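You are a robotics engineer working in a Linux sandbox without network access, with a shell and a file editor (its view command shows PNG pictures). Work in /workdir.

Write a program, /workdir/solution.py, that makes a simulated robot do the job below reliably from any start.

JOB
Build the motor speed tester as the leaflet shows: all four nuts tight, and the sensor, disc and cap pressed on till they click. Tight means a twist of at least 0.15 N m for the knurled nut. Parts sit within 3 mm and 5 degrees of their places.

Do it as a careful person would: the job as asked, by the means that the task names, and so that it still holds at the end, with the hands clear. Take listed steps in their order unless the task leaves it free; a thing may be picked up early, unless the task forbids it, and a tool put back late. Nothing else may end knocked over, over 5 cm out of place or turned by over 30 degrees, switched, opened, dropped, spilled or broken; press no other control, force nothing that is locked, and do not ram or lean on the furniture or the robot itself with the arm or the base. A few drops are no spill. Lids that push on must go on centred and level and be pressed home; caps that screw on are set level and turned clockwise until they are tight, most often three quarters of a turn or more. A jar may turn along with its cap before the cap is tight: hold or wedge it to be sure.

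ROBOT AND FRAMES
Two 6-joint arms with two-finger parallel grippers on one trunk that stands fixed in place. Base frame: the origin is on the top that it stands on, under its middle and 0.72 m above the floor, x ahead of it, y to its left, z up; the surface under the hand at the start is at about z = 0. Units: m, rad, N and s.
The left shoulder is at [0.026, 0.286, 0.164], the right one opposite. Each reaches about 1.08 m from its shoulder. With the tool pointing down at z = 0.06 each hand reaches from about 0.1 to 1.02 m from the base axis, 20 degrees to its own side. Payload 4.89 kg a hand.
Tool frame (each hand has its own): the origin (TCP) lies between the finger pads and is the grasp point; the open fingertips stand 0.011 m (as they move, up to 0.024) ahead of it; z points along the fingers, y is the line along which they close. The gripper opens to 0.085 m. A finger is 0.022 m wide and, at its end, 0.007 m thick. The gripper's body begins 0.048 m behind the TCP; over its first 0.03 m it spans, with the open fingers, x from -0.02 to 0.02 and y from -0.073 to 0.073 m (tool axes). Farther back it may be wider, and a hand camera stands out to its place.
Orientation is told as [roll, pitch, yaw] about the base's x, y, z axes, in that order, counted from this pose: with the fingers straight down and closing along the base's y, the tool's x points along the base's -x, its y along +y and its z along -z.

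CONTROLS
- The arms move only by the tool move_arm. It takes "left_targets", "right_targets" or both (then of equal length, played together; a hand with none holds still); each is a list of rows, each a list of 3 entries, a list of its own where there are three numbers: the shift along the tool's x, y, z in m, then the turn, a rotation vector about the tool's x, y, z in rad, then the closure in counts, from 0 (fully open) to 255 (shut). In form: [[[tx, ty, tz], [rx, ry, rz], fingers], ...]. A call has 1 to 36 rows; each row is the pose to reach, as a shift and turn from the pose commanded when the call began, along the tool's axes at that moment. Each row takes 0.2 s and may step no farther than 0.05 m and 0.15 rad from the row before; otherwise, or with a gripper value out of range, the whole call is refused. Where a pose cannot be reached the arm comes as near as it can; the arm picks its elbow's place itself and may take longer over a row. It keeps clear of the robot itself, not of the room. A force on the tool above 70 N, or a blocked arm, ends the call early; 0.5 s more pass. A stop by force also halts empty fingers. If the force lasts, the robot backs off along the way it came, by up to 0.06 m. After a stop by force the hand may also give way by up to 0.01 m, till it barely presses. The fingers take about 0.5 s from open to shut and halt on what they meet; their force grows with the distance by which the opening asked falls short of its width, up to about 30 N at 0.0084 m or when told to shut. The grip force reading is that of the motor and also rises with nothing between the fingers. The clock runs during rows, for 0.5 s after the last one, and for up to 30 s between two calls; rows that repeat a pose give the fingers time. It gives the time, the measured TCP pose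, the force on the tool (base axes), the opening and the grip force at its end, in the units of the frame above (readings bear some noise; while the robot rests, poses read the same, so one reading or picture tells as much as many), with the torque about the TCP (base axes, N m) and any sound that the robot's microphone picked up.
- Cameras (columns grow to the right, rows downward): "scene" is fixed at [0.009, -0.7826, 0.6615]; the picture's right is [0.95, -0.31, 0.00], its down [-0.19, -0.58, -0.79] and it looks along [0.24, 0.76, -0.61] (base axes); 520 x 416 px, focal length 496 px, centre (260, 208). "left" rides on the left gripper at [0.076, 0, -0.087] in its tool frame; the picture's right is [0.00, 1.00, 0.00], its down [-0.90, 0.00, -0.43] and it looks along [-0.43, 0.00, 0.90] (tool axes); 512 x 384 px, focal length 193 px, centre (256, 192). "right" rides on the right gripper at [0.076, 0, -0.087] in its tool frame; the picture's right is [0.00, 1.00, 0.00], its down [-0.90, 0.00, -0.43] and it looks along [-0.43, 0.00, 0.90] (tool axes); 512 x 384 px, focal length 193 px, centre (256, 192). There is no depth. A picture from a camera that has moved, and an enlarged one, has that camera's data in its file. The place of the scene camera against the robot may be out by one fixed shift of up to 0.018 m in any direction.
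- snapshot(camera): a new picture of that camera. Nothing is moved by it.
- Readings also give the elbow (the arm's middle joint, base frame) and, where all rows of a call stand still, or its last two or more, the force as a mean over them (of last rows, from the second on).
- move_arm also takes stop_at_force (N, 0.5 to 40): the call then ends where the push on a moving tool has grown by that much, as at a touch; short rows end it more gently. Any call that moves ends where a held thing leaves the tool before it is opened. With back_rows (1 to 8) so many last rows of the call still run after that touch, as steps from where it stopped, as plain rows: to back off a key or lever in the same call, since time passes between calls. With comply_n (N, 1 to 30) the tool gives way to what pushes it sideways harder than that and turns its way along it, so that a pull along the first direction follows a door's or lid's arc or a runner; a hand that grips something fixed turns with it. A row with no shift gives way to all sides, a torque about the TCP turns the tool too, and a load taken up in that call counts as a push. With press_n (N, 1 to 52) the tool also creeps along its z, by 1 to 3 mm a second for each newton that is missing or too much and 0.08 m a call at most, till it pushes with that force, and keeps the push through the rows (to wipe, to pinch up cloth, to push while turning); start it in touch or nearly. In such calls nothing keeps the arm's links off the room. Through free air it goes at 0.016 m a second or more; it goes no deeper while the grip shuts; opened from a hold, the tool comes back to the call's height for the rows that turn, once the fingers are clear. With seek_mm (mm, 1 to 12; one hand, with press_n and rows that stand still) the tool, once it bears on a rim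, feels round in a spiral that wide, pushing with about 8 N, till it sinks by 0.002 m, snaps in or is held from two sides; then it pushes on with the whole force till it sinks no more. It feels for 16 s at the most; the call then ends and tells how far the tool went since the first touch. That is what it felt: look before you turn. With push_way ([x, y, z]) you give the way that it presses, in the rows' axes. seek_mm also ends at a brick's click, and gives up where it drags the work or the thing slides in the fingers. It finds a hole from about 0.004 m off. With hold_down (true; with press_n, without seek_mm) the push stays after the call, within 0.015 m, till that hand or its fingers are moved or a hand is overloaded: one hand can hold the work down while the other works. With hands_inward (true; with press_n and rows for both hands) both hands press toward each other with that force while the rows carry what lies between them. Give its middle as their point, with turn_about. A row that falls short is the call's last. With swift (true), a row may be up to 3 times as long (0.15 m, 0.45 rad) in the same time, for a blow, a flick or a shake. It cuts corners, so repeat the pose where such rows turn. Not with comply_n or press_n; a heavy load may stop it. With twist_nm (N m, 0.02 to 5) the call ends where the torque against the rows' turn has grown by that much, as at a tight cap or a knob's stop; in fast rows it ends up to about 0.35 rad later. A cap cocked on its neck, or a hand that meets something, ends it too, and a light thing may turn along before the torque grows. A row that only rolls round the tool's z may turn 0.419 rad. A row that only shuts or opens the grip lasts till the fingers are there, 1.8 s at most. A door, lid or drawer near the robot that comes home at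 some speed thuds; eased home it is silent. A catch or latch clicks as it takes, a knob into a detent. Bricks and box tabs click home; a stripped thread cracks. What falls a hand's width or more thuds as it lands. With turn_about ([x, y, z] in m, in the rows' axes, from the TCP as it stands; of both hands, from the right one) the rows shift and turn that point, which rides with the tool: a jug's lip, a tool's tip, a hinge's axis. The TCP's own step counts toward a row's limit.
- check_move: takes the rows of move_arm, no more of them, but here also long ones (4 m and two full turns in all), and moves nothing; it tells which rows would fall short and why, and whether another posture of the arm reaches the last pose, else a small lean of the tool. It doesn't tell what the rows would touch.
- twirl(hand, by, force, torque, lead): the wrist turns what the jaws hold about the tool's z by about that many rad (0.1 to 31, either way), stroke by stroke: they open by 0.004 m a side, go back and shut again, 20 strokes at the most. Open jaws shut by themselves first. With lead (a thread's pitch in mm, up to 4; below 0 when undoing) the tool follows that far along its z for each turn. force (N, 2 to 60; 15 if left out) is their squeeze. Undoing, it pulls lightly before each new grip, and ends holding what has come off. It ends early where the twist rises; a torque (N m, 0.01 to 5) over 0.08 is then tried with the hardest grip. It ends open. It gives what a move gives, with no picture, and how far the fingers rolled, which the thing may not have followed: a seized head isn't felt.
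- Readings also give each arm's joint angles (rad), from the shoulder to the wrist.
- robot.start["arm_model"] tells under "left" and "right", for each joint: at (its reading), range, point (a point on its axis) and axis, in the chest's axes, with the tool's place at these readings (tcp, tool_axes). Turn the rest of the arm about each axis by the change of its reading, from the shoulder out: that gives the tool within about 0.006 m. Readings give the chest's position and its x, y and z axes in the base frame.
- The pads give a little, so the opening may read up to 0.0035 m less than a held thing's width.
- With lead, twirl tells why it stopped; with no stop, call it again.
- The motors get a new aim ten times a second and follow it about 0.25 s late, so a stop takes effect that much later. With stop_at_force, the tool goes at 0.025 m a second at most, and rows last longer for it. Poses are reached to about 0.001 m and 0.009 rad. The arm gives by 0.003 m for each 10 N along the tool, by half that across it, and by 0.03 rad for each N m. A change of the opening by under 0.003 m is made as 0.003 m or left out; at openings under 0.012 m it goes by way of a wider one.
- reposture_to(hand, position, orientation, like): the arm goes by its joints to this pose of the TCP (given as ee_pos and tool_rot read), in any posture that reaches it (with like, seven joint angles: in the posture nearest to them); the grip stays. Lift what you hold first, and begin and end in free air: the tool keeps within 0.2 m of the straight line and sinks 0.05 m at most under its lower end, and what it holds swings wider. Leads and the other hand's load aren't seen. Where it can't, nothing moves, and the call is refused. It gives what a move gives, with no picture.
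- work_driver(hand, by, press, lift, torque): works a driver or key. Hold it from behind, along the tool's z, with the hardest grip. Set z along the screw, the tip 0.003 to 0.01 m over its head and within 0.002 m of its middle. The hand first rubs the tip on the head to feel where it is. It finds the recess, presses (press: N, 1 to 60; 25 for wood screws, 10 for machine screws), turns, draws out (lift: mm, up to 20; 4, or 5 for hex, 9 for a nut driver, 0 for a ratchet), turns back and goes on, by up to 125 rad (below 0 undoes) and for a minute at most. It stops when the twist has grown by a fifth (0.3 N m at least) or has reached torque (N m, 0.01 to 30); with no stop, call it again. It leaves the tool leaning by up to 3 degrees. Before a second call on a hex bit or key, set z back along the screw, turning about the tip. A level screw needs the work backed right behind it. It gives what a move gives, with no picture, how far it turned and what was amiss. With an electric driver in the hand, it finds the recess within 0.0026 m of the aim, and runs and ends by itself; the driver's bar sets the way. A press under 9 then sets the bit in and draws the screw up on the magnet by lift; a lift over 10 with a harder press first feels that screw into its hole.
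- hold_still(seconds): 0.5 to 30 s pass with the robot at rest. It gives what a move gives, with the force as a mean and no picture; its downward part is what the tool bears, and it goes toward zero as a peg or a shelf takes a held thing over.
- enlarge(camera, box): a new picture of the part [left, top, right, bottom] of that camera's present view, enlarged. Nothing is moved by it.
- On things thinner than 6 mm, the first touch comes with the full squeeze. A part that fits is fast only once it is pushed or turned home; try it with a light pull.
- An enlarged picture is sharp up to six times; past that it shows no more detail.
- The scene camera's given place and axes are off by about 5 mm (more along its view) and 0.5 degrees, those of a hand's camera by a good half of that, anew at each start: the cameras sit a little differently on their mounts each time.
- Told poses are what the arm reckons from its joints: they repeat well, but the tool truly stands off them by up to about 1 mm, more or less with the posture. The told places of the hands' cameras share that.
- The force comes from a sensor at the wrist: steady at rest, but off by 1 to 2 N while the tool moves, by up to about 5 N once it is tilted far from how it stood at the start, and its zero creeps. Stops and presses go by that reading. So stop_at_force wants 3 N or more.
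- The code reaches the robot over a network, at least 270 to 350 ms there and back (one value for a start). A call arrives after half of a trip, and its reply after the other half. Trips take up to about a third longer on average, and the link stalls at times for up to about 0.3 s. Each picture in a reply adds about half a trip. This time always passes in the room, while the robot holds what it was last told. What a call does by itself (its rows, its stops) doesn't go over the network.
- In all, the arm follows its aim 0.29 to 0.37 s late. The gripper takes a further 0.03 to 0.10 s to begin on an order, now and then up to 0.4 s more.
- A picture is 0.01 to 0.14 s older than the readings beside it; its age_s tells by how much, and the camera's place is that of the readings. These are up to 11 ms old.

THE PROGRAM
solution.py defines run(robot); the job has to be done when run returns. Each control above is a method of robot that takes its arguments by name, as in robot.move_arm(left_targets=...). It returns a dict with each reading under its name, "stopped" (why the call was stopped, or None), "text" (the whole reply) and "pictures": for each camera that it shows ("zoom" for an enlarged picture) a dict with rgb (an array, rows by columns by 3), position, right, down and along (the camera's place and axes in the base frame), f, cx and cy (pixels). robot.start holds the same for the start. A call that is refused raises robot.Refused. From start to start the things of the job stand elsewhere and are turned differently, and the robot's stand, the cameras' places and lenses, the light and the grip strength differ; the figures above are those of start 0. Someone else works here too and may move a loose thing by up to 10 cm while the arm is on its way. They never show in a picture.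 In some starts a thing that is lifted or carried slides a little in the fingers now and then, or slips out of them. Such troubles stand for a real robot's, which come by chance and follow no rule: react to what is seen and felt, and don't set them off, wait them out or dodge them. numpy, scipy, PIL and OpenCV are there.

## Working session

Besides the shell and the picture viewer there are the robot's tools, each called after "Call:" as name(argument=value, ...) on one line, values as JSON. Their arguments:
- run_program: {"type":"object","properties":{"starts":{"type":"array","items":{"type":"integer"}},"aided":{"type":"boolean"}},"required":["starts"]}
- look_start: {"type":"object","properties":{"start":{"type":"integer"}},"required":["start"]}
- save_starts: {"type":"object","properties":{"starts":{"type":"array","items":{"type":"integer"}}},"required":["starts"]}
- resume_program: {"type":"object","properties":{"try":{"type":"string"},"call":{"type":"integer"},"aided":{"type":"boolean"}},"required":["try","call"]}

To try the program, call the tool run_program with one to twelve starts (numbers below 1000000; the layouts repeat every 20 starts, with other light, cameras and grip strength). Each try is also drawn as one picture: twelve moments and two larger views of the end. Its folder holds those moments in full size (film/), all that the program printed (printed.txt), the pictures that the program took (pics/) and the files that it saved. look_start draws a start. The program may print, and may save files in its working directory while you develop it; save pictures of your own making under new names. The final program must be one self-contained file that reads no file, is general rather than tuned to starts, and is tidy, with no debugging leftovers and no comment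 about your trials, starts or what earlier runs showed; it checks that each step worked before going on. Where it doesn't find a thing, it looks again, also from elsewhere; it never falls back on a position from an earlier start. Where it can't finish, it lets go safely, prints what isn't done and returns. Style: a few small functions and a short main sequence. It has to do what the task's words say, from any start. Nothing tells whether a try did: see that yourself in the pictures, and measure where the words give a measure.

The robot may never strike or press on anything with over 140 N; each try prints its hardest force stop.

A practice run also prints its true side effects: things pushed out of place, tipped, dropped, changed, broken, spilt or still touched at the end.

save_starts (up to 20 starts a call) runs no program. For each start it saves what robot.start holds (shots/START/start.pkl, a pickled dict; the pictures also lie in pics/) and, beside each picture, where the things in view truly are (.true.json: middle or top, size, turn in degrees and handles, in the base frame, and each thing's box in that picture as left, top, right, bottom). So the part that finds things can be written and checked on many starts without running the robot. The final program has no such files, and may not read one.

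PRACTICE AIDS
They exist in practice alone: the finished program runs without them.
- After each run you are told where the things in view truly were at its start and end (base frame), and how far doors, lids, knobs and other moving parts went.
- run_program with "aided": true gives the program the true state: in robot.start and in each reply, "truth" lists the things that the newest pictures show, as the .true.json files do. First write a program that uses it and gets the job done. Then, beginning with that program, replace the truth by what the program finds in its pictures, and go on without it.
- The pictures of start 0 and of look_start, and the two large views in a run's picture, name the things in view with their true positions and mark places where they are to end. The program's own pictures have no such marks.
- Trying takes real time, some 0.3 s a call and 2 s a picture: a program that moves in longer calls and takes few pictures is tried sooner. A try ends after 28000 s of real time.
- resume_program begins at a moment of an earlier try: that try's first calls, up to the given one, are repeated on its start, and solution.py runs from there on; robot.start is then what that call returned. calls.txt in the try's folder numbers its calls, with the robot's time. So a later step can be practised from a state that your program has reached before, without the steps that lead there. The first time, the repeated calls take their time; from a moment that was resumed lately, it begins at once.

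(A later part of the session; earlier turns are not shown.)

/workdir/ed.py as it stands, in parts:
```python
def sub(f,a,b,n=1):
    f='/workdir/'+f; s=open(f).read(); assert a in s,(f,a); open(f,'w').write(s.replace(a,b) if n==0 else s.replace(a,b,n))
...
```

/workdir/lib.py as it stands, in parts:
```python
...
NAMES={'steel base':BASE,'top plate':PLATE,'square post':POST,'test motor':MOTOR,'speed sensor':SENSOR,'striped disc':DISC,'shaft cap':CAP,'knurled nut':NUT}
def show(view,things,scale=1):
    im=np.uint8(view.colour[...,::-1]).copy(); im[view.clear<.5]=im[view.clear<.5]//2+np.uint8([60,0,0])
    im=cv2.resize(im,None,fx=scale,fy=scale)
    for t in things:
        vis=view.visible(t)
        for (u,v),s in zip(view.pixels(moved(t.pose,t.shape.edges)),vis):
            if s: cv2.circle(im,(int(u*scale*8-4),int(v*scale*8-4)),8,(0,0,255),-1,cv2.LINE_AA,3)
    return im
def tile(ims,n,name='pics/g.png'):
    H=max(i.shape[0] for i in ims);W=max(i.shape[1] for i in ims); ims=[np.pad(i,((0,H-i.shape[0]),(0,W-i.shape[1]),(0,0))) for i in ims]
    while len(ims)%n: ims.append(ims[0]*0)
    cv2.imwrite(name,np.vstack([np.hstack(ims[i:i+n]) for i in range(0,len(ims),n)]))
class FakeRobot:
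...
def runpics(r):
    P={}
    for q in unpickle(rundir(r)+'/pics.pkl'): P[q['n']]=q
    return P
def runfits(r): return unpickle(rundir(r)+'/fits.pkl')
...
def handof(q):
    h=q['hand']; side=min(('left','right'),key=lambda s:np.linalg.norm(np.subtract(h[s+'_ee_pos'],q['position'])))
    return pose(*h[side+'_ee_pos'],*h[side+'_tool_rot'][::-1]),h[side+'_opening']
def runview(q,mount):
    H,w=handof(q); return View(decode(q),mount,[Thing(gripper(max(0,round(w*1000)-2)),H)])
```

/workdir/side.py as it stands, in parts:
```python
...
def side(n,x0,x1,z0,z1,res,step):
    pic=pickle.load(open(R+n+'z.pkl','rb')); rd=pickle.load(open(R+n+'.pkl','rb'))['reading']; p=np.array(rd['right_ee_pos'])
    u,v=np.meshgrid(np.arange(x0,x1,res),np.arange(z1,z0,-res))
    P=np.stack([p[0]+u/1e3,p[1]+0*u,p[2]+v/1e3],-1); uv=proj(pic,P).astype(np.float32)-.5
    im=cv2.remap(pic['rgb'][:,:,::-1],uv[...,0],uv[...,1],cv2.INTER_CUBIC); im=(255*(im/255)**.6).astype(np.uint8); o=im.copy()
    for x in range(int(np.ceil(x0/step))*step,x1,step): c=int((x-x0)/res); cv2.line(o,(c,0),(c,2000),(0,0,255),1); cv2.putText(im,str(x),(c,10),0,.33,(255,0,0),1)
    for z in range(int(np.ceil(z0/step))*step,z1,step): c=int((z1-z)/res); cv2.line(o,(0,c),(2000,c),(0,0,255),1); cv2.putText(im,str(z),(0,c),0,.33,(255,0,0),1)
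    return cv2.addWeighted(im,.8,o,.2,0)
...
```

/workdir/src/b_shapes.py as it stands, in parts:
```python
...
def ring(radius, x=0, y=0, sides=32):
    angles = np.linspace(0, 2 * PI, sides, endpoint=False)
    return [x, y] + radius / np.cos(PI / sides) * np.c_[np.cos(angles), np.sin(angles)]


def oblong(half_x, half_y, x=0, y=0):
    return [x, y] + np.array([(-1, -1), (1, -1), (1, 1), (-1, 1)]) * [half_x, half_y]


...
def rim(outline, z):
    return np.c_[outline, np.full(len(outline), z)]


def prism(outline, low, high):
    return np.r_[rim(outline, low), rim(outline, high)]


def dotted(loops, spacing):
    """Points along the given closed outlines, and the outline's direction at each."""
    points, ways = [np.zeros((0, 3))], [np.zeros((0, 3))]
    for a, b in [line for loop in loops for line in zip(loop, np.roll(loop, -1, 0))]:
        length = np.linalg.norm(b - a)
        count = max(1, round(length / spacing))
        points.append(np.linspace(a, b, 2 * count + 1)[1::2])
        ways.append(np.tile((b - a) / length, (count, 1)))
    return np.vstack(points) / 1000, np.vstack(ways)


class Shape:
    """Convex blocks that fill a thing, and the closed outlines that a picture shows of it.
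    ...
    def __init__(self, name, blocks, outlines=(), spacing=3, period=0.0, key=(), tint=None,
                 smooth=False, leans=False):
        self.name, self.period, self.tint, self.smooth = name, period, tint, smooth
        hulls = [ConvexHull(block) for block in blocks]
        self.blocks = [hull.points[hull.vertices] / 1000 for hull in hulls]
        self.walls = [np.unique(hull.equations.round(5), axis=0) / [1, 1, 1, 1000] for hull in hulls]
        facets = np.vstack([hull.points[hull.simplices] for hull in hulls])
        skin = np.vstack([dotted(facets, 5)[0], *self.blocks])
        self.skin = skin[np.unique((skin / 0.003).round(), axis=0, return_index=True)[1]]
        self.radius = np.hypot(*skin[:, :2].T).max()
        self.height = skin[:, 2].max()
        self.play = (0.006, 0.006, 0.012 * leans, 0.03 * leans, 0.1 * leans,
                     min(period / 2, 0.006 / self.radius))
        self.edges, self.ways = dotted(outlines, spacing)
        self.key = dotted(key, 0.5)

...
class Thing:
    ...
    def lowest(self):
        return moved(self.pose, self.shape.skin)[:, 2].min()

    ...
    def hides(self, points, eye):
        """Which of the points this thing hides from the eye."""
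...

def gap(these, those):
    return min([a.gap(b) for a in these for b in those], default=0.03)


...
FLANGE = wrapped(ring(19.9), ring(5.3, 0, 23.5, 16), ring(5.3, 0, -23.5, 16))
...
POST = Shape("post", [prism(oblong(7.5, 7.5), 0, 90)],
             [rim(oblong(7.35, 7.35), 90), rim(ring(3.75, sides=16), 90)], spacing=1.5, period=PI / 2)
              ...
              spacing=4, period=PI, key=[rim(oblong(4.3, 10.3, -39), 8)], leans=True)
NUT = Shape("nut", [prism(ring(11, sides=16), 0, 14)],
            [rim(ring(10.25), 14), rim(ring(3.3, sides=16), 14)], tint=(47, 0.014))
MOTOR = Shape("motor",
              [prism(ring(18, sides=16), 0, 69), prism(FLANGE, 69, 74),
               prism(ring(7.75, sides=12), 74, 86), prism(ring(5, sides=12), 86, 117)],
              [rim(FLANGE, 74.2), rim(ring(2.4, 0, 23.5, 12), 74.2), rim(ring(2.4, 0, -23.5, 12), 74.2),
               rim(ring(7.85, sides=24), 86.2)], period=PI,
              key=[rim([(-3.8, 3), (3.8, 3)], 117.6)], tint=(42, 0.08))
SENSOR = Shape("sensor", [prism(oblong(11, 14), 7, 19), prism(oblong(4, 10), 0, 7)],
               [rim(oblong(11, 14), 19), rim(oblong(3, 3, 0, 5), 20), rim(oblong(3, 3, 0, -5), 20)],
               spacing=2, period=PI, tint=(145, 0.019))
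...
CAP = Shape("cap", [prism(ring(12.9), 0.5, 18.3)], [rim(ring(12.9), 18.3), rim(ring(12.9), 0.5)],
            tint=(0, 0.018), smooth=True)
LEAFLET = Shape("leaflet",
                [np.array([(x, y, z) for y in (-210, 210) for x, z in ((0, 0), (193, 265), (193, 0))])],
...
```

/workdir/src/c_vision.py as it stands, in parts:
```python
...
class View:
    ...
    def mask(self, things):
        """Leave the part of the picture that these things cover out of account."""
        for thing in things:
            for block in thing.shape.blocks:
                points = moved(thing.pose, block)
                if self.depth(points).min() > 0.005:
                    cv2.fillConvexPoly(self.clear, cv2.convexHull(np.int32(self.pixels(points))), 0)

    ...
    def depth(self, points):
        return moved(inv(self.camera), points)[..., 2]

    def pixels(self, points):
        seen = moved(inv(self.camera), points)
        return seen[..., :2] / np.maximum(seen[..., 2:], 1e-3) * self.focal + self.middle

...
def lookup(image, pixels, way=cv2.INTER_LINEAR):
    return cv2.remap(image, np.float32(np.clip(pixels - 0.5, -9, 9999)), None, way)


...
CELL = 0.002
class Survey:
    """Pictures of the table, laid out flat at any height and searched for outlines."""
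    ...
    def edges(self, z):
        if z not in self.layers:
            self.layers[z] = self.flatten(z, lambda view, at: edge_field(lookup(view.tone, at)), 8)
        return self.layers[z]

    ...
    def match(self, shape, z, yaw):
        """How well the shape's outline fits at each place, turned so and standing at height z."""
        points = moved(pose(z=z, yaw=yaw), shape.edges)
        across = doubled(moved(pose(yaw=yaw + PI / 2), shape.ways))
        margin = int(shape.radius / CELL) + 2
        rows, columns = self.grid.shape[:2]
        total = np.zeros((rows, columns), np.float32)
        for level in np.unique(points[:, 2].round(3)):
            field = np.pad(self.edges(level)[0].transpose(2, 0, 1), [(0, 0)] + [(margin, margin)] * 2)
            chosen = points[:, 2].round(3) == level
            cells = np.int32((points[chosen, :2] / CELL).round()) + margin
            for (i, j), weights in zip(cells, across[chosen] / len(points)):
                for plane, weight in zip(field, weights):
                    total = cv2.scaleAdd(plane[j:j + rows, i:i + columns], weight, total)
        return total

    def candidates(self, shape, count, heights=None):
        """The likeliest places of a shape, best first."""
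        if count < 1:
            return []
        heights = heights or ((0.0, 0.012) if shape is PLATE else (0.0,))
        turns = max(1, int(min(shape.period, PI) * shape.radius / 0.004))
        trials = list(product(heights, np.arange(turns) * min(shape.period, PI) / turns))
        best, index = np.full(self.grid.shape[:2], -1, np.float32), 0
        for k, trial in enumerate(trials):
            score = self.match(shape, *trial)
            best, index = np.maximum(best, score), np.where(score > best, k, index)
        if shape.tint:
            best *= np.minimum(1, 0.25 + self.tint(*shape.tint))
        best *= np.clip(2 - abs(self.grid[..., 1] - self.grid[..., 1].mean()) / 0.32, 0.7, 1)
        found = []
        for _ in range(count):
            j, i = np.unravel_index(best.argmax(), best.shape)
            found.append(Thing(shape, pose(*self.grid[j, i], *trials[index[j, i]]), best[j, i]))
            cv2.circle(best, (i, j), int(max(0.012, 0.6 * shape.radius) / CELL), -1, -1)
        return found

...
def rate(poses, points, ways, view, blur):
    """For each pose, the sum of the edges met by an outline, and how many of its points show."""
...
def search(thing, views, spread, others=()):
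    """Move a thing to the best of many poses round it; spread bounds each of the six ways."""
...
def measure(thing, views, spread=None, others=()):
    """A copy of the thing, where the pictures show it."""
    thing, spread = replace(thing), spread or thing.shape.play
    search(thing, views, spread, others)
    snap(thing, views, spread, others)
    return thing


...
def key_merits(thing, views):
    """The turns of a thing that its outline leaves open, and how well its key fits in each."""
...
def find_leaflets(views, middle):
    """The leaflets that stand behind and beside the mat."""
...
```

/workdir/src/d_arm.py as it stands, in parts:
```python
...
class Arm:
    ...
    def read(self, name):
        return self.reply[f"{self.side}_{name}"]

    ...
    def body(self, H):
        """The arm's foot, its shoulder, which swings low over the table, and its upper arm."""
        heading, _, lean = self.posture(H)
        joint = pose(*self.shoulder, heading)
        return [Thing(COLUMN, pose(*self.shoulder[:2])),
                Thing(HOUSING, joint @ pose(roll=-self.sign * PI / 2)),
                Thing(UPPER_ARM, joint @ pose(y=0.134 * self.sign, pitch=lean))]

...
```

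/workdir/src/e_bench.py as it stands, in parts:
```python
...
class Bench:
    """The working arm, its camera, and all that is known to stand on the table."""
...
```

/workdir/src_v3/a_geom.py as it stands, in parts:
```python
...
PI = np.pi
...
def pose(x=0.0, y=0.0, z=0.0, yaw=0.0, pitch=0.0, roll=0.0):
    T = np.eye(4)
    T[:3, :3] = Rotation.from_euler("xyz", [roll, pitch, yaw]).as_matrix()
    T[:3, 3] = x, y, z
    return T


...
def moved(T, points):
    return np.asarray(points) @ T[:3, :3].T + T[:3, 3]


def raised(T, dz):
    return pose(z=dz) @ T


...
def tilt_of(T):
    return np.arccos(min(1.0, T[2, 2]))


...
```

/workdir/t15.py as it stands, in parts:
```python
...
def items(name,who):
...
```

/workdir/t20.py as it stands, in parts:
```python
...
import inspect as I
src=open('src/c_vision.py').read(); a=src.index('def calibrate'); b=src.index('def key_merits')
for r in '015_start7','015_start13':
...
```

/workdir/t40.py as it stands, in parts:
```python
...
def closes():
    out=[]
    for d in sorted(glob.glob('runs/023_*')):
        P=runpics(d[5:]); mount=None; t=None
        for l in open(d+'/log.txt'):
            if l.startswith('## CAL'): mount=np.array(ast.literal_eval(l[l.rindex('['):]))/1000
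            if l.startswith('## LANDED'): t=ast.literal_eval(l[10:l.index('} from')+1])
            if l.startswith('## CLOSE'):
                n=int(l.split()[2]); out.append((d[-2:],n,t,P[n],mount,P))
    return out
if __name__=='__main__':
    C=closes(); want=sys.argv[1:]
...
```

View /workdir/pics/g1.png

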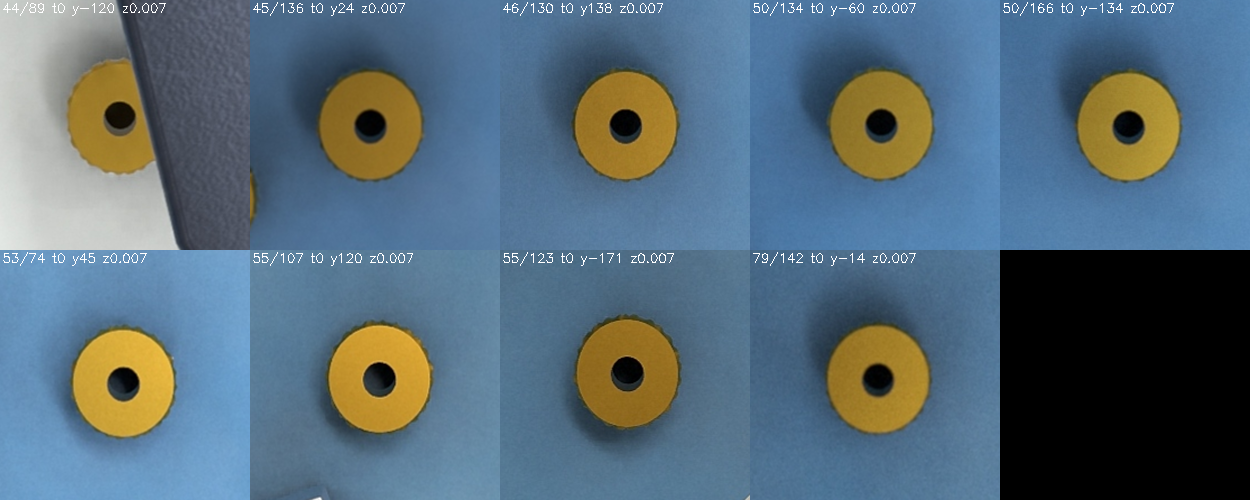

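View /workdir/pics/g.png

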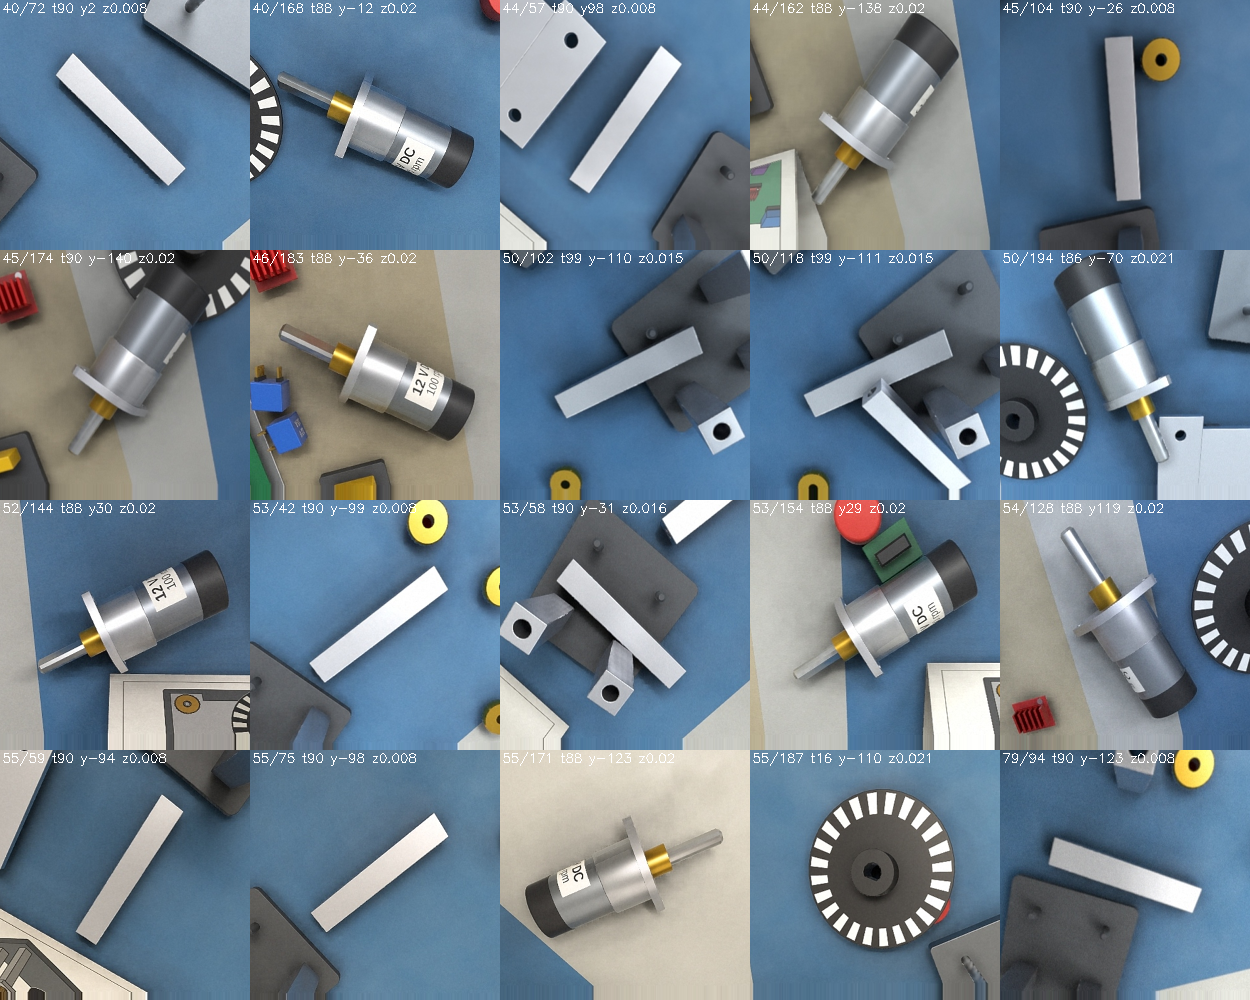

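```bash
cd /workdir && cp -r src src_v4 && cat ed.py && python3 - <<'E'
from ed import *
f='src/b_shapes.py'
sub(f,'''def dotted(loops''','''def frame(outline, low, high):
    """All the edges of a prism."""
    return [rim(outline, low), rim(outline, high)] + [prism([corner], low, high) for corner in outline]


def barrel(radius, low, high):
    """The rims of a cylinder, and its flanks as they show when it lies on its side."""
    return frame(ring(radius), low, high)[:2] + [prism([(0, y)], low, high) for y in (-radius, radius)]


def dotted(loops''')
sub(f,'''        self.name, self.period, self.tint, self.smooth = name, period, tint, smooth
''','''        self.name, self.period, self.tint, self.smooth = name, period, tint, smooth
        self.upright, self.lie, self.falls = self, pose(), []
''')
sub(f,'''def gap(these, those):''','''class Fallen(Shape):
    """A part as it lies after a fall: spun about its axis, then tilted toward x, both in degrees.

    Its origin is on the table, under the point of its axis that is the given way up from its foot.
    """

    def __init__(self, part, spin, tilt, way_up, outlines, key=(), period=2 * PI, leans=False):
        lie = pose(pitch=np.radians(tilt)) @ pose(z=-way_up / 1000, yaw=np.radians(spin))
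        lie = raised(lie, -Thing(part, lie).lowest())
        blocks, outlines, key = ([moved(lie, np.divide(loop, 1000)) * 1000 for loop in loops]
                                 for loops in (np.multiply(1000, np.array(part.blocks, object)), outlines, key))
        super().__init__(part.name, blocks, outlines, 2 + 2 * leans, period, key, part.tint, leans=leans)
        shown = ~Thing(self, pose()).hides(self.edges, np.array([0, 0, 0.3]))
        self.edges, self.ways, self.upright, self.lie = self.edges[shown], self.ways[shown], part, lie
        part.falls.append(self)


def gap(these, those):''')
sub(f,'''        blocks, outlines, key = ([moved(lie, np.divide(loop, 1000)) * 1000 for loop in loops]
                                 for loops in (np.multiply(1000, np.array(part.blocks, object)), outlines, key))
''','''        blocks = [1000 * moved(lie, block) for block in part.blocks]
        outlines, key = ([1000 * moved(lie, loop / 1000) for loop in loops] for loops in (outlines, key))
''')
sub(f,'''NUT = Shape("nut", [prism(ring(11, sides=16), 0, 14)],''','''NUT = Shape("nut", [prism(ring(8), 0, 3.5), prism(ring(11), 3.5, 14)],''')
sub(f,'''              [prism(ring(18, sides=16), 0, 69), prism(FLANGE, 69, 74),
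               prism(ring(7.75, sides=12), 74, 86), prism(ring(5, sides=12), 86, 117)],''','''              [prism(ring(17), 0, 46), prism(ring(18), 46, 69), prism(FLANGE, 69, 74),
               prism(ring(7.75, sides=12), 74, 86), prism(ring(5, sides=12), 86, 117)],''')
sub(f,'''LEAFLET = Shape(''','''
SENSOR_EDGES = (frame(oblong(11, 14), 7, 19) + frame(oblong(4, 10), 1, 7)
                + [rim(oblong(3, 3, 0, y), 20) for y in (-5, 5)])
POST_DOWN = Fallen(POST, 0, 90, 45, [np.array([(-7.5, y, 45 + z) for y, z in oblong(7.4, 45)])],
                   period=PI, leans=True)
MOTOR_DOWN = Fallen(MOTOR, 0, 88, 80, barrel(17, 0, 46) + barrel(18, 46, 69) + barrel(7.75, 74, 86)
                    + barrel(5, 86, 117) + [rim(FLANGE, 69), rim(FLANGE, 74)], leans=True)
NUT_DOWN = Fallen(NUT, 0, 90, 8.5, barrel(11, 3.5, 14) + barrel(8, 0, 3.5))
NUT_OVER = Fallen(NUT, 0, 180, 0, [rim(ring(10.8), 5), rim(ring(3.3, sides=16), 0)],
                  [rim([8.8 * way, 10 * way], 4) for way in ring(1, sides=72)], period=0)
CAP_DOWN = Fallen(CAP, 0, 90, 9.5, barrel(12.9, 0.5, 18.3))
CAP_OVER = Fallen(CAP, 0, 180, 0, [rim(ring(12.9), 0.5), rim(ring(5.2), 0.5)], [rim(ring(5.2), 0.5)], period=0)
SENSOR_LEANING, SENSOR_DOWN, SENSOR_STEEP, SENSOR_ON_END = (
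    Fallen(SENSOR, spin, tilt, 13, SENSOR_EDGES) for spin, tilt in ((0, 40), (0, 90), (90, 54), (90, 90)))
SENSOR_OVER = Fallen(SENSOR, 0, 180, 13, SENSOR_EDGES, period=PI)

LEAFLET = Shape(''')
f='src/c_vision.py'
sub(f,'''        for level in np.unique(points[:, 2].round(3)):
''','''        levels = (points[:, 2] / CELL).round() * CELL
        for level in np.unique(levels):
''')
sub(f,"chosen = points[:, 2].round(3) == level","chosen = levels == level")
sub(f,'''        turns = max(1, int(min(shape.period, PI) * shape.radius / 0.004))
        trials = list(product(heights, np.arange(turns) * min(shape.period, PI) / turns))''','''        turns = max(1, int(shape.period * shape.radius / 0.004))
        trials = list(product(heights, np.arange(turns) * shape.period / turns))''')
E
cat > t41.py <<'E'
from t40 import *
def attitudes(guess,view,others=()):
    fits=[]
    for kind in [guess.shape.upright]+guess.shape.upright.falls:
        n=max(1,int(kind.period*kind.radius/.012))
        sp=(.01,.01,*kind.play[2:])
        fits.append(max((measure(Thing(kind,guess.pose@pose(yaw=k*kind.period/n)),[view],sp,others) for k in range(n)),key=lambda t:t.score))
    return fits
if __name__=='__main__':
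    C=closes(); ims=[]; seen=set(); t0=time.time()
    for r,n,t,q,mount,P in C:
        key=(r,tuple(t['centre']))
        if key in seen or not any(w in t['name'] for w in sys.argv[1:]): continue
        seen.add(key); sh=NAMES[t['name']]
        v=runview(q,mount); c=np.array(t['centre']); g=Thing(sh,pose(c[0]+.003,c[1]-.002))
        F=attitudes(g,v); b=max(F,key=lambda f:f.score)
        km=[key_merits(replace(f,shape=f.shape),[v])[1].max().round(2) if len(f.shape.key[0]) and f.shape.period else rate(f.pose[None],*f.shape.key,v,.0002*v.focal/v.depth(c))[0][0].round(1)/len(f.shape.key[0]) if len(f.shape.key[0]) else None for f in F]
        print(r,n,t['name'][-6:],t['tilt'],[round(float(f.score),2) for f in F],'key',[round(float(k),2) for k in km if k is not None],'tilt',np.degrees(tilt_of(b.pose@b.shape.lie)).round(),'err',((moved(b.pose@b.shape.lie,[0,0,t['size'][2]/2])-c)*1000).round(1))
        if t['tilt']:
            im=show(v,[b],2); u=2*v.pixels(c); s=2*v.focal/v.depth(c)*(.075 if max(t['size'])>.05 else .026)
            ims.append(cv2.resize(cv2.getRectSubPix(im,(int(2*s),int(2*s)),tuple(map(float,u))),(250,250),interpolation=cv2.INTER_AREA))
    tile(ims,6); print(time.time()-t0)
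E
python3 t41.py nut cap sensor
```

```text
def sub(f,a,b,n=1):
    f='/workdir/'+f; s=open(f).read(); assert a in s,(f,a); open(f,'w').write(s.replace(a,b) if n==0 else s.replace(a,b,n))
def between(f,a,b,new):
    f='/workdir/'+f; s=open(f).read(); i=s.index(a); j=s.index(b,i+1) if b else len(s); open(f,'w').write(s[:i]+new+s[j:])
40 88 ed nut 180 [0.85, 0.61, 0.81] key [0.04] tilt 0.0 err [ 0.3 -0.4  0. ]
40 136 sensor 0 [1.0, 0.5, 0.53, 0.46, 0.57, 0.46] key [] tilt 0.0 err [-0.3 -1.3  0. ]
40 152 ft cap 180 [0.97, 0.42, 0.84] key [0.94] tilt 0.0 err [ 0.2 -0.1 -0.5]
44 89 ed nut 0 [0.54, 0.54, 0.81] key [-0.1] tilt 180.0 err [ 0.5 -1.8  0. ]
44 105 ed nut 180 [0.81, 0.48, 0.83] key [0.11] tilt 180.0 err [ 0.4 -1.9  0. ]
44 130 sensor 90 [0.38, 0.3, 0.55, 0.35, 0.79, 0.29] key [] tilt 90.0 err [ 0.4 -2.   0. ]
44 146 ft cap 0 [0.97, 0.47, 0.5] key [0.0] tilt 0.0 err [ 0.6 -1.4 -0.5]
45 136 ed nut 0 [1.0, 0.38, 0.7] key [-0.35] tilt 0.0 err [ 0.7 -0.4  0. ]
45 158 ft cap 0 [1.0, 0.52, 0.45] key [0.0] tilt 0.0 err [-0.1  0.4 -0.5]
46 130 ed nut 0 [1.0, 0.4, 0.75] key [-0.32] tilt 0.0 err [-0.3 -0.2  0. ]
50 134 ed nut 0 [1.0, 0.44, 0.69] key [-0.34] tilt 0.0 err [-1.4  0.1  0. ]
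50 166 ed nut 0 [1.0, 0.38, 0.78] key [-0.34] tilt 0.0 err [-0.9 -0.   0. ]
52 112 sensor 0 [0.95, 0.51, 0.54, 0.63, 0.52, 0.46] key [] tilt 0.0 err [ 0.1 -0.   0. ]
52 128 ft cap 0 [1.0, 0.46, 0.53] key [-0.01] tilt 0.0 err [-0.3 -0.3 -0.5]
53 74 ed nut 0 [1.0, 0.44, 0.5] key [-0.37] tilt 0.0 err [0.7 1.  0. ]
53 106 ed nut 180 [0.81, 0.42, 0.83] key [0.07] tilt 180.0 err [0.6 1.2 0. ]
53 122 sensor 180 [0.55, 0.54, 0.61, 0.49, 0.66, 0.87] key [] tilt 180.0 err [ 0.6  0.9 -1. ]
53 138 ft cap 0 [1.0, 0.44, 0.5] key [-0.01] tilt 0.0 err [ 0.9  1.  -0.5]
54 96 sensor 54 [0.51, 0.55, 0.55, 0.88, 0.56, 0.5] key [] tilt 54.0 err [ 0.5 -0.3  1. ]
54 112 ft cap 0 [1.0, 0.43, 0.52] key [0.02] tilt 0.0 err [ 0.4 -0.3 -0.5]
55 91 ed nut 90 [0.62, 0.7, 0.5] key [-0.3] tilt 90.0 err [-0.4  0.9  0.1]
55 107 ed nut 0 [1.0, 0.48, 0.83] key [-0.35] tilt 0.0 err [-0.8  0.9  0. ]
55 123 ed nut 0 [1.0, 0.47, 0.92] key [-0.3] tilt 0.0 err [-1.  0.  0.]
55 139 sensor 40 [0.59, 0.84, 0.56, 0.6, 0.63, 0.54] key [] tilt 40.0 err [-1.4  0.6  1.2]
55 155 ft cap 180 [1.0, 0.52, 0.94] key [0.93] tilt 0.0 err [-0.6  0.7 -0.5]
79 110 ed nut 180 [0.77, 0.55, 0.94] key [-0.06] tilt 180.0 err [-0.7  0.5  0. ]
79 142 ed nut 0 [1.0, 0.42, 0.56] key [-0.38] tilt 0.0 err [-0.8  0.4  0. ]
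79 158 sensor 40 [0.58, 0.75, 0.62, 0.51, 0.56, 0.51] key [] tilt 40.0 err [-0.7  1.2  1.2]
79 174 ft cap 0 [0.92, 0.53, 0.42] key [0.02] tilt 0.0 err [-0.1  0.8 -3.5]
44.79661417007446
```

View /workdir/pics/g.png

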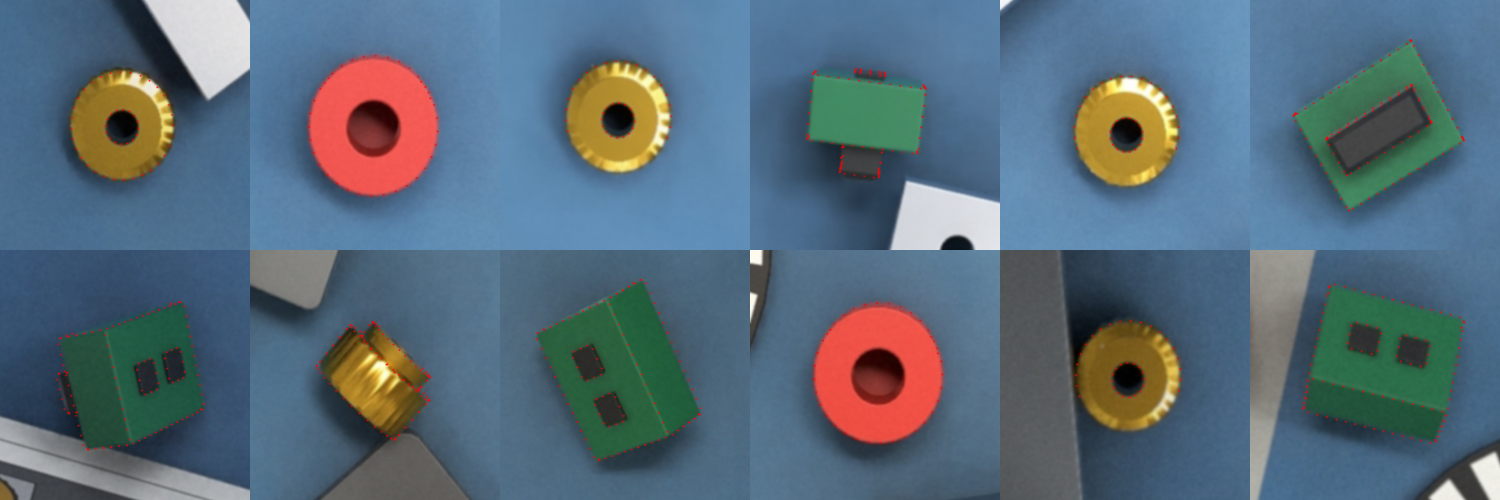

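```bash
cd /workdir && cat > t42.py <<'E'
from t40 import *
C=closes(); seen=set()
def feats(v,f):
    out=[]
    for a,b,z in((8.0,8.8,.0115),(8.3,9.3,.011),(8.6,9.2,.011)):
        key=dotted([rim([a*w,b*w],z*1000) for w in ring(1,sides=72)],.5)
        out.append(rate(f.pose[None],*key,v,.3)[0][0]/len(key[0]))
    for r in (8.5,9,9.4):
        t=lookup(v.tone,v.pixels(moved(f.pose,rim(ring(r/1000,sides=96),.0115)))[None])[0].mean(1)
        out.append(np.mean(abs(t-np.roll(t,2)))); out.append(np.percentile(abs(t-np.roll(t,2)),70))
    return np.round(out,3)
for r,n,t,q,mount,P in C:
    key=(r,tuple(t['centre']))
    if key in seen or 'knurled' not in t['name']: continue
    seen.add(key); v=runview(q,mount); c=t['centre']; f=measure(Thing(NUT,pose(*c[:2])),[v])
    print(r,n,t['tilt'],round(f.score,2),round(v.focal/v.depth(np.array(c))/1000,1),feats(v,f))
A=[]
for d in sorted(glob.glob('runs/02[23]_*')):
    P=runpics(d[5:])
    for f in runfits(d[5:]):
        if f['name']=='nut' and f['pose'][2,3]<.01 and f['score']>.5 and f['spread'] is None:
            A.append(feats(runview(P[f['n'][0]],f['mount']),Thing(NUT,f['pose'])))
A=np.array(A); print(len(A)); print(np.sort(A,0)[[0,len(A)//2,-4,-3,-2,-1]])
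E
python3 t42.py; python3 t41.py post motor
```

```text
40 88 180 0.85 4.3 [-0.127  0.073  0.14   0.074  0.096  0.137  0.166  0.172  0.206]
44 89 0 0.58 4.3 [-0.057 -0.045 -0.028  0.045  0.025  0.049  0.032  0.05   0.04 ]
44 105 180 0.85 4.2 [-0.296 -0.042  0.069  0.077  0.091  0.141  0.185  0.188  0.283]
45 136 0 1.0 4.2 [-0.019 -0.034 -0.04   0.009  0.011  0.011  0.014  0.012  0.015]
46 130 0 1.0 4.3 [-0.003 -0.007 -0.03   0.013  0.017  0.014  0.017  0.015  0.019]
50 134 0 1.0 4.3 [-0.005 -0.018 -0.024  0.011  0.013  0.015  0.019  0.015  0.02 ]
50 166 0 1.0 4.3 [-0.    -0.016 -0.007  0.013  0.017  0.014  0.018  0.013  0.017]
53 74 0 1.0 4.3 [-0.009 -0.017 -0.019  0.011  0.015  0.011  0.014  0.011  0.015]
53 106 180 0.83 4.3 [-0.177  0.042  0.089  0.064  0.091  0.127  0.18   0.181  0.237]
55 91 90 0.56 4.4 [-0.178 -0.252 -0.276  0.1    0.108  0.113  0.14   0.115  0.136]
55 107 0 1.0 4.2 [-0.024 -0.04  -0.056  0.011  0.017  0.012  0.015  0.013  0.017]
55 123 0 1.0 4.3 [0.001 0.008 0.02  0.013 0.018 0.015 0.017 0.014 0.018]
79 110 180 0.75 4.2 [-0.288 -0.073  0.071  0.074  0.082  0.114  0.128  0.143  0.136]
79 142 0 1.0 4.3 [-0.013 -0.018  0.003  0.016  0.019  0.019  0.024  0.017  0.022]
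80
[[-0.049 -0.068 -0.069  0.007  0.009  0.007  0.009  0.008  0.01 ]
 [-0.017 -0.019 -0.017  0.011  0.014  0.012  0.015  0.012  0.016]
 [ 0.007  0.002  0.009  0.021  0.027  0.021  0.027  0.022  0.029]
 [ 0.008  0.004  0.012  0.021  0.028  0.022  0.027  0.022  0.03 ]
 [ 0.01   0.02   0.014  0.021  0.028  0.025  0.029  0.025  0.033]
 [ 0.012  0.025  0.027  0.022  0.029  0.025  0.032  0.026  0.035]]
40 56 e post 0 [1.0, 0.35] key [] tilt 0.0 err [-0.3 -1.  -0. ]
40 72 e post 90 [0.18, 1.0] key [] tilt 90.0 err [-0.2 -0.9 -1.8]
40 168  motor 88 [0.48, 0.49] key [-0.48] tilt 91.0 err [  7.3 -26.5   6.9]
44 57 e post 90 [0.38, 1.0] key [] tilt 91.0 err [ 0.7 -1.3 -0.6]
44 162  motor 88 [0.37, 0.42] key [-0.15] tilt 87.0 err [-16.3  -7.1   6.4]
45 104 e post 90 [0.39, 1.0] key [] tilt 96.0 err [ 0.1 -0.5  2.2]
45 174  motor 90 [0.42, 0.45] key [0.57] tilt 92.0 err [ 4.   8.3 -1.8]
46 100 e post 0 [0.64, 0.48] key [] tilt 0.0 err [ 1.   0.2 -8. ]
46 183  motor 88 [0.44, 0.41] key [-0.02] tilt 0.0 err [-3.8  6.2 39. ]
50 102 e post 99 [0.39, 1.0] key [] tilt 79.0 err [-1.2  0.5  1.5]
50 118 e post 99 [0.41, 0.94] key [] tilt 79.0 err [-0.8  0.7  1.2]
50 194  motor 86 [0.37, 0.44] key [0.19] tilt 92.0 err [ 11.1 -10.1 -18.6]
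52 81 e post 0 [0.54, 0.5] key [] tilt 0.0 err [ 1.6  1.2 -8. ]
52 144  motor 88 [0.46, 0.48] key [-0.16] tilt 85.0 err [-23.6  -5.  -26.2]
53 42 e post 90 [0.38, 1.0] key [] tilt 92.0 err [ 0.1  1.3 -0.6]
53 58 e post 90 [0.48, 1.0] key [] tilt 93.0 err [ 1.   0.8 -0.2]
53 154  motor 88 [0.49, 0.5] key [-0.36] tilt 91.0 err [6.8 6.5 2.9]
54 58 e post 0 [1.0, 0.48] key [] tilt 0.0 err [-0.3  0.2  0. ]
54 128  motor 88 [0.36, 0.45] key [-0.11] tilt 89.0 err [  7.9  -6.2 -16.1]
55 59 e post 90 [0.32, 1.0] key [] tilt 87.0 err [-0.7  1.1 -1.8]
55 75 e post 90 [0.48, 1.0] key [] tilt 88.0 err [-0.8  1.1 -2.1]
55 171  motor 88 [0.37, 0.44] key [-0.14] tilt 83.0 err [ -2.8 -13.8  -1.3]
79 78 e post 0 [0.98, 0.38] key [] tilt 0.0 err [-1.5 -0.1  0. ]
79 94 e post 90 [0.41, 1.0] key [] tilt 96.0 err [-1.   0.4  1. ]
79 190  motor 0 [0.9, 0.32] key [0.39] tilt 0.0 err [-0.9 -0.8  0. ]
101.45123982429504
```

View /workdir/pics/g.png

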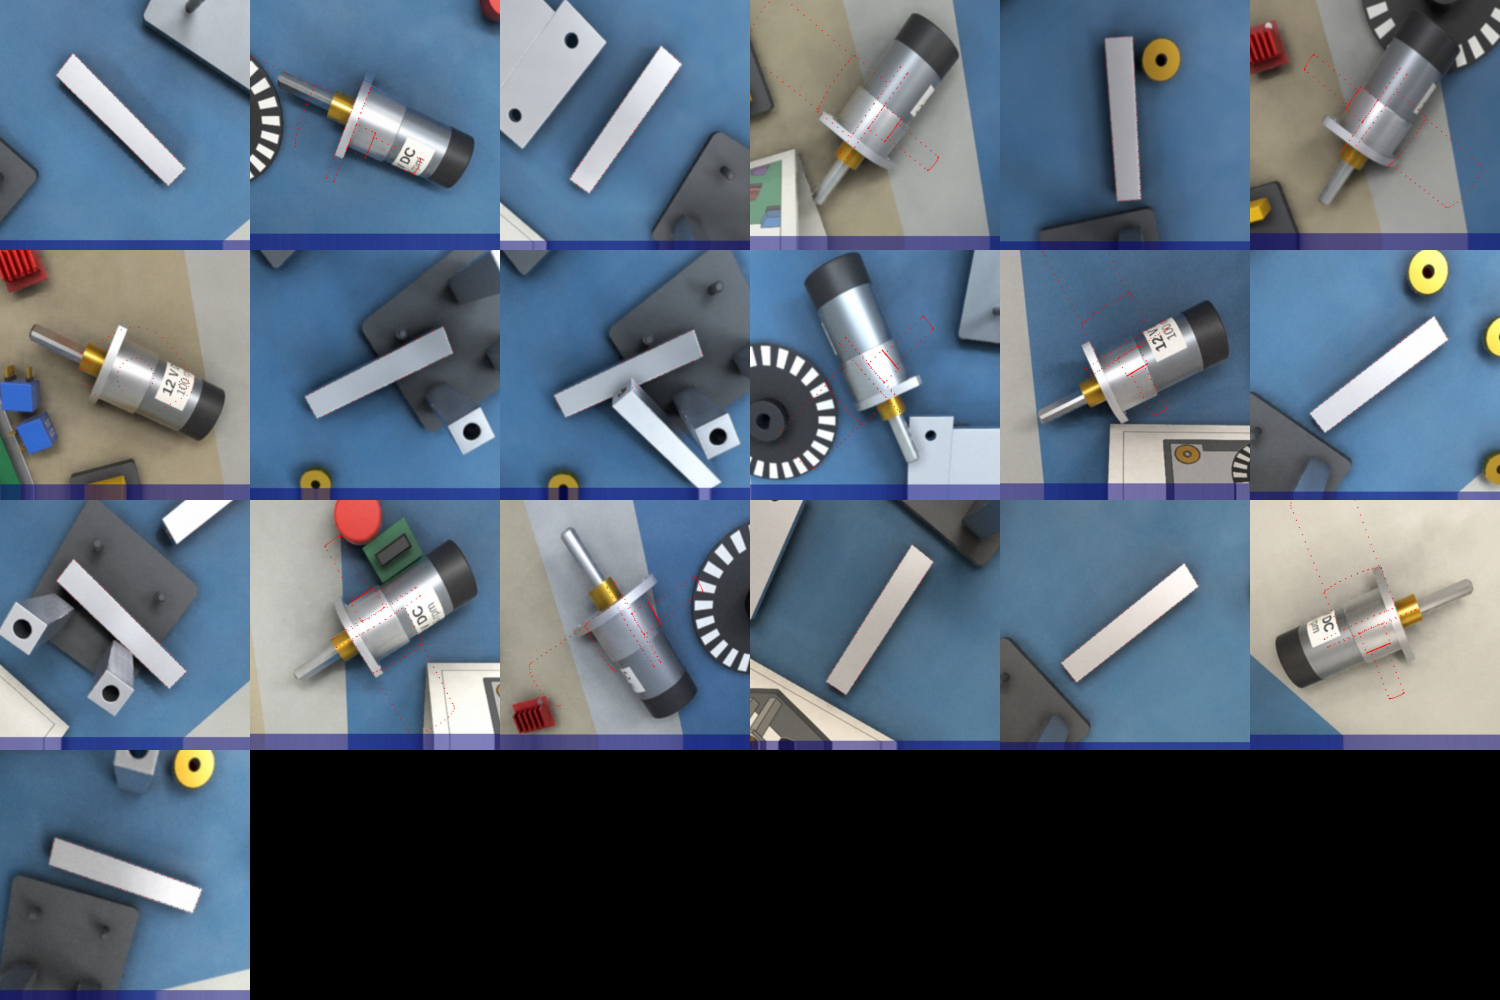

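```bash
cd /workdir && python3 - <<'E'
from ed import *
f='src/b_shapes.py'
sub(f,'''NUT_OVER = Fallen(NUT, 0, 180, 0, [rim(ring(10.8), 5), rim(ring(3.3, sides=16), 0)],
                  [rim([8.8 * way, 10 * way], 4) for way in ring(1, sides=72)], period=0)''','''NUT_OVER = Fallen(NUT, 0, 180, 0, [rim(ring(10.8), 5), rim(ring(3.3, sides=16), 0)],
                  [rim(ring(9.2), 2.5)], period=0)''')
sub(f,"[rim(ring(5.2), 0.5)], period=0)","[rim(ring(4, 5), 0.5)], period=0)")
E
cat > t43.py <<'E'
from t40 import *
from multiprocessing import Pool
def final(d):
    P=runpics(d[5:]); L=open(d+'/log.txt').read()
    mount=np.array(ast.literal_eval(re.findall(r'## CAL .*> (\[.*\])',L)[-1]))/1000; n0=int(re.search(r'## FINAL (\d+)',L)[1])
    qs=[q for n,q in P.items() if n>n0]; T={}
    for q in qs:
        for t in q['truth'] or []: T[t['name'],tuple(t['centre'])]=t
    R=FakeRobot(int(d[-2:])); b=Bench(R); views=[]
    for q in qs:
        v=runview(q,mount); H,_=handof(q); v.mask(list(v.cover)+b.arm.body(H)); views.append(v)
    lf=find_leaflets(views,b.middle)
    for v in views: v.mask(lf)
    return b,views,list(T.values())
def job(d):
    b,views,T=final(d); S=Survey(views,b.middle); out=[d]
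    for name,sh in NAMES.items():
        if not sh.falls: continue
        ts=[t for t in T if t['name']==name]
        out.append(f"  {sh.name} truth tilts {[t['tilt'] for t in ts]}")
        for kind in [sh]+[k for k in sh.falls if k.period]:
            t0=time.time(); row=[]
            for c in S.candidates(kind,5 if kind is NUT else 3 if sh is POST else 2):
                m=moved(c.pose@kind.lie,[0,0,ts[0]['size'][2]/2]) if ts else None
                t=min(ts,key=lambda t:np.hypot(*(m-t['centre'])[:2])) if ts else None
                e=np.hypot(*(m-t['centre'])[:2])*1000 if ts else 999
                row.append(f"{c.score:.2f}"+(f"(t{t['tilt']},{e:.0f})" if e<20 else ''))
            out[-1]+=f"\n      {np.degrees(tilt_of(kind.lie)):.0f}: "+' '.join(row)+(f' {time.time()-t0:.0f}s' if time.time()-t0>3 else '')
    return '\n'.join(out).replace('\n      ',' | ')
if __name__=='__main__':
    cv2.setNumThreads(1)
    with Pool(4) as p:
        for o in p.imap(job,sorted(glob.glob('runs/023_*'))): print(o)
E
nproc; OMP_NUM_THREADS=1 OPENBLAS_NUM_THREADS=1 python3 t43.py
```

```text
2
runs/023_start40
  post truth tilts [90, 0, 0, 0] | 0: 0.85(t0,1) 0.63 0.61 | 90: 0.90(t90,0) 0.55 0.54
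  motor truth tilts [88] | 0: 0.32 0.31 | 88: 0.15 0.14 15s
  sensor truth tilts [0] | 0: 0.61(t0,1) 0.32 | 40: 0.34(t0,3) 0.19(t0,13) | 90: 0.31(t0,2) 0.25(t0,4) | 54: 0.21(t0,2) 0.18(t0,12) | 90: 0.20(t0,6) 0.20(t0,3) | 180: 0.33(t0,1) 0.24
  cap truth tilts [180] | 0: 0.86(t180,1) 0.65 | 90: 0.43(t180,2) 0.42
  nut truth tilts [0, 0, 180, 180] | 0: 0.92(t0,0) 0.83(t180,1) 0.81(t180,1) 0.80(t0,2) 0.31 | 90: 0.23(t180,2) 0.22(t0,3)
runs/023_start44
  post truth tilts [90, 0, 90, 0] | 0: 0.65 0.62 0.61 | 90: 0.91(t90,2) 0.88(t90,1) 0.59
  motor truth tilts [88] | 0: 0.32 0.28 | 88: 0.30(t88,1) 0.17 15s
  sensor truth tilts [90] | 0: 0.32 0.31 | 40: 0.20 0.20 | 90: 0.20 0.20 | 54: 0.19(t90,8) 0.17 | 90: 0.22(t90,1) 0.16 | 180: 0.26 0.22
  cap truth tilts [0] | 0: 0.80(t0,1) 0.71 | 90: 0.44 0.42
  nut truth tilts [180, 0, 0, 0] | 0: 0.93(t0,2) 0.87(t0,2) 0.87(t180,3) 0.81(t0,1) 0.32 | 90: 0.22(t0,1) 0.21(t0,6)
runs/023_start45
  post truth tilts [0, 0, 90, 90] | 0: 0.52 0.50 0.49(t0,1) | 90: 0.87(t90,2) 0.75(t90,2) 0.54
  motor truth tilts [88] | 0: 0.31 0.23 | 88: 0.20(t88,3) 0.16 15s
  sensor truth tilts [0] | 0: 0.68(t0,1) 0.33 | 40: 0.40(t0,1) 0.26(t0,16) | 90: 0.37(t0,2) 0.30(t0,11) | 54: 0.30(t0,3) 0.24(t0,11) | 90: 0.31(t0,10) 0.28(t0,5) | 180: 0.41(t0,1) 0.26(t0,13)
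  cap truth tilts [0] | 0: 0.65 0.64 | 90: 0.38 0.38
  nut truth tilts [0, 0, 0, 0] | 0: 0.92(t0,1) 0.91(t0,1) 0.90(t0,1) 0.89(t0,2) 0.32 | 90: 0.22(t0,7) 0.21(t0,5)
runs/023_start46
  post truth tilts [0, 0, 0, 0] | 0: 0.64 0.60 0.59 | 90: 0.55 0.54 0.52
  motor truth tilts [88] | 0: 0.33 0.29 | 88: 0.15 0.14 15s
  sensor truth tilts [180] | 0: 0.46(t180,2) 0.31 | 40: 0.30(t180,2) 0.21 | 90: 0.31(t180,2) 0.20 | 54: 0.19(t180,7) 0.15 | 90: 0.23(t180,7) 0.20(t180,3) | 180: 0.38(t180,0) 0.24
  cap truth tilts [0] | 0: 0.84(t0,1) 0.71 | 90: 0.46 0.45(t0,1)
  nut truth tilts [0, 0, 0, 0] | 0: 0.91(t0,1) 0.89(t0,1) 0.89(t0,1) 0.67(t0,0) 0.31 | 90: 0.22(t0,4) 0.21(t0,6)
runs/023_start50
  post truth tilts [0, 0, 103, 99] | 0: 0.69 0.58 0.55 | 90: 0.75(t103,2) 0.71 0.68
  motor truth tilts [86] | 0: 0.32 0.28 | 88: 0.16 0.16 16s
  sensor truth tilts [0] | 0: 0.63(t0,1) 0.36 | 40: 0.32(t0,1) 0.21 | 90: 0.30(t0,1) 0.23(t0,6) | 54: 0.22(t0,3) 0.19 | 90: 0.21(t0,2) 0.19 | 180: 0.35(t0,1) 0.25
  cap truth tilts [0] | 0: 0.89(t0,2) 0.67 | 90: 0.45(t0,1) 0.39
  nut truth tilts [0, 0, 0, 0] | 0: 0.92(t0,1) 0.92(t0,1) 0.89(t0,1) 0.85(t0,1) 0.32 | 90: 0.23(t0,5) 0.22(t0,7)
runs/023_start52
  post truth tilts [0, 0, 0, 0] | 0: 0.62 0.60 0.59 | 90: 0.62 0.54 0.51
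  motor truth tilts [88] | 0: 0.35 0.25 | 88: 0.23(t88,1) 0.15 16s
  sensor truth tilts [0] | 0: 0.63(t0,1) 0.33 | 40: 0.30(t0,3) 0.19 | 90: 0.29(t0,1) 0.21 | 54: 0.18(t0,1) 0.16(t0,7) | 90: 0.21(t0,4) 0.19(t0,7) | 180: 0.34(t0,1) 0.25(t0,17)
  cap truth tilts [0] | 0: 0.87(t0,1) 0.63 | 90: 0.41(t0,3) 0.40
  nut truth tilts [0, 0, 0, 0] | 0: 0.93(t0,0) 0.92(t0,1) 0.90(t0,1) 0.89(t0,1) 0.40 | 90: 0.22(t0,5) 0.22(t0,3)
runs/023_start53
  post truth tilts [90, 0, 90, 0] | 0: 0.60 0.56 0.56 | 90: 0.92(t90,2) 0.77(t90,1) 0.62
  motor truth tilts [88] | 0: 0.30 0.26 | 88: 0.17(t88,1) 0.14 15s
  sensor truth tilts [180] | 0: 0.31 0.30 | 40: 0.19 0.19 | 90: 0.20(t180,1) 0.20 | 54: 0.16 0.15 | 90: 0.18 0.17 | 180: 0.24 0.23(t180,1)
  cap truth tilts [0] | 0: 0.86(t0,2) 0.62 | 90: 0.42(t0,1) 0.39
  nut truth tilts [180, 180, 0, 0] | 0: 0.91(t0,1) 0.86(t0,1) 0.84(t180,1) 0.84(t180,2) 0.31 | 90: 0.22(t0,2) 0.21(t180,3)
runs/023_start54
  post truth tilts [0, 0, 90, 0] | 0: 0.72(t0,1) 0.63 0.63 | 90: 0.83(t90,1) 0.60 0.53
  motor truth tilts [88] | 0: 0.31 0.27 | 88: 0.21(t88,8) 0.14 15s
  sensor truth tilts [54] | 0: 0.34 0.33(t54,7) | 40: 0.20 0.19 | 90: 0.21(t54,5) 0.18 | 54: 0.22(t54,0) 0.17(t54,10) | 90: 0.21(t54,1) 0.18(t54,14) | 180: 0.24 0.23
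  cap truth tilts [0] | 0: 0.88(t0,0) 0.66 | 90: 0.41(t0,2) 0.41
  nut truth tilts [0, 0, 0, 0] | 0: 0.94(t0,1) 0.92(t0,1) 0.88(t0,0) 0.86(t0,1) 0.30 | 90: 0.24(t0,4) 0.22(t0,4)
runs/023_start55
  post truth tilts [0, 0, 90, 90] | 0: 0.54(t0,2) 0.53 0.53 | 90: 0.91(t90,1) 0.87(t90,1) 0.65
  motor truth tilts [88] | 0: 0.27 0.24 | 88: 0.15 0.12 7s
  sensor truth tilts [40] | 0: 0.35(t40,6) 0.29 | 40: 0.32(t40,1) 0.20 | 90: 0.31(t40,3) 0.21(t40,6) | 54: 0.17(t40,4) 0.16 | 90: 0.17 0.16 | 180: 0.30(t40,4) 0.22
  cap truth tilts [180] | 0: 0.62 0.61 | 90: 0.42 0.40
  nut truth tilts [0, 0, 0, 90] | 0: 0.94(t0,1) 0.89(t0,1) 0.83(t0,2) 0.69(t90,1) 0.29 | 90: 0.22(t0,2) 0.22(t90,3)
runs/023_start79
  post truth tilts [0, 0, 90, 0] | 0: 0.67(t0,2) 0.62 0.61 | 90: 0.83(t90,1) 0.53 0.52
  motor truth tilts [0] | 0: 0.51(t0,1) 0.34 | 88: 0.16 0.10 7s
  sensor truth tilts [40] | 0: 0.44(t40,2) 0.31 | 40: 0.30(t40,6) 0.22(t40,10) | 90: 0.34(t40,1) 0.24(t40,13) | 54: 0.23(t40,6) 0.20(t40,2) | 90: 0.19(t40,1) 0.16(t40,9) | 180: 0.34(t40,1) 0.23(t40,14)
  cap truth tilts [0] | 0: 0.81(t0,2) 0.68 | 90: 0.44(t0,2) 0.37
  nut truth tilts [180, 0, 0, 180] | 0: 0.91(t0,2) 0.90(t0,1) 0.78(t180,2) 0.78(t180,1) 0.31 | 90: 0.22(t180,1) 0.22(t0,8)
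```

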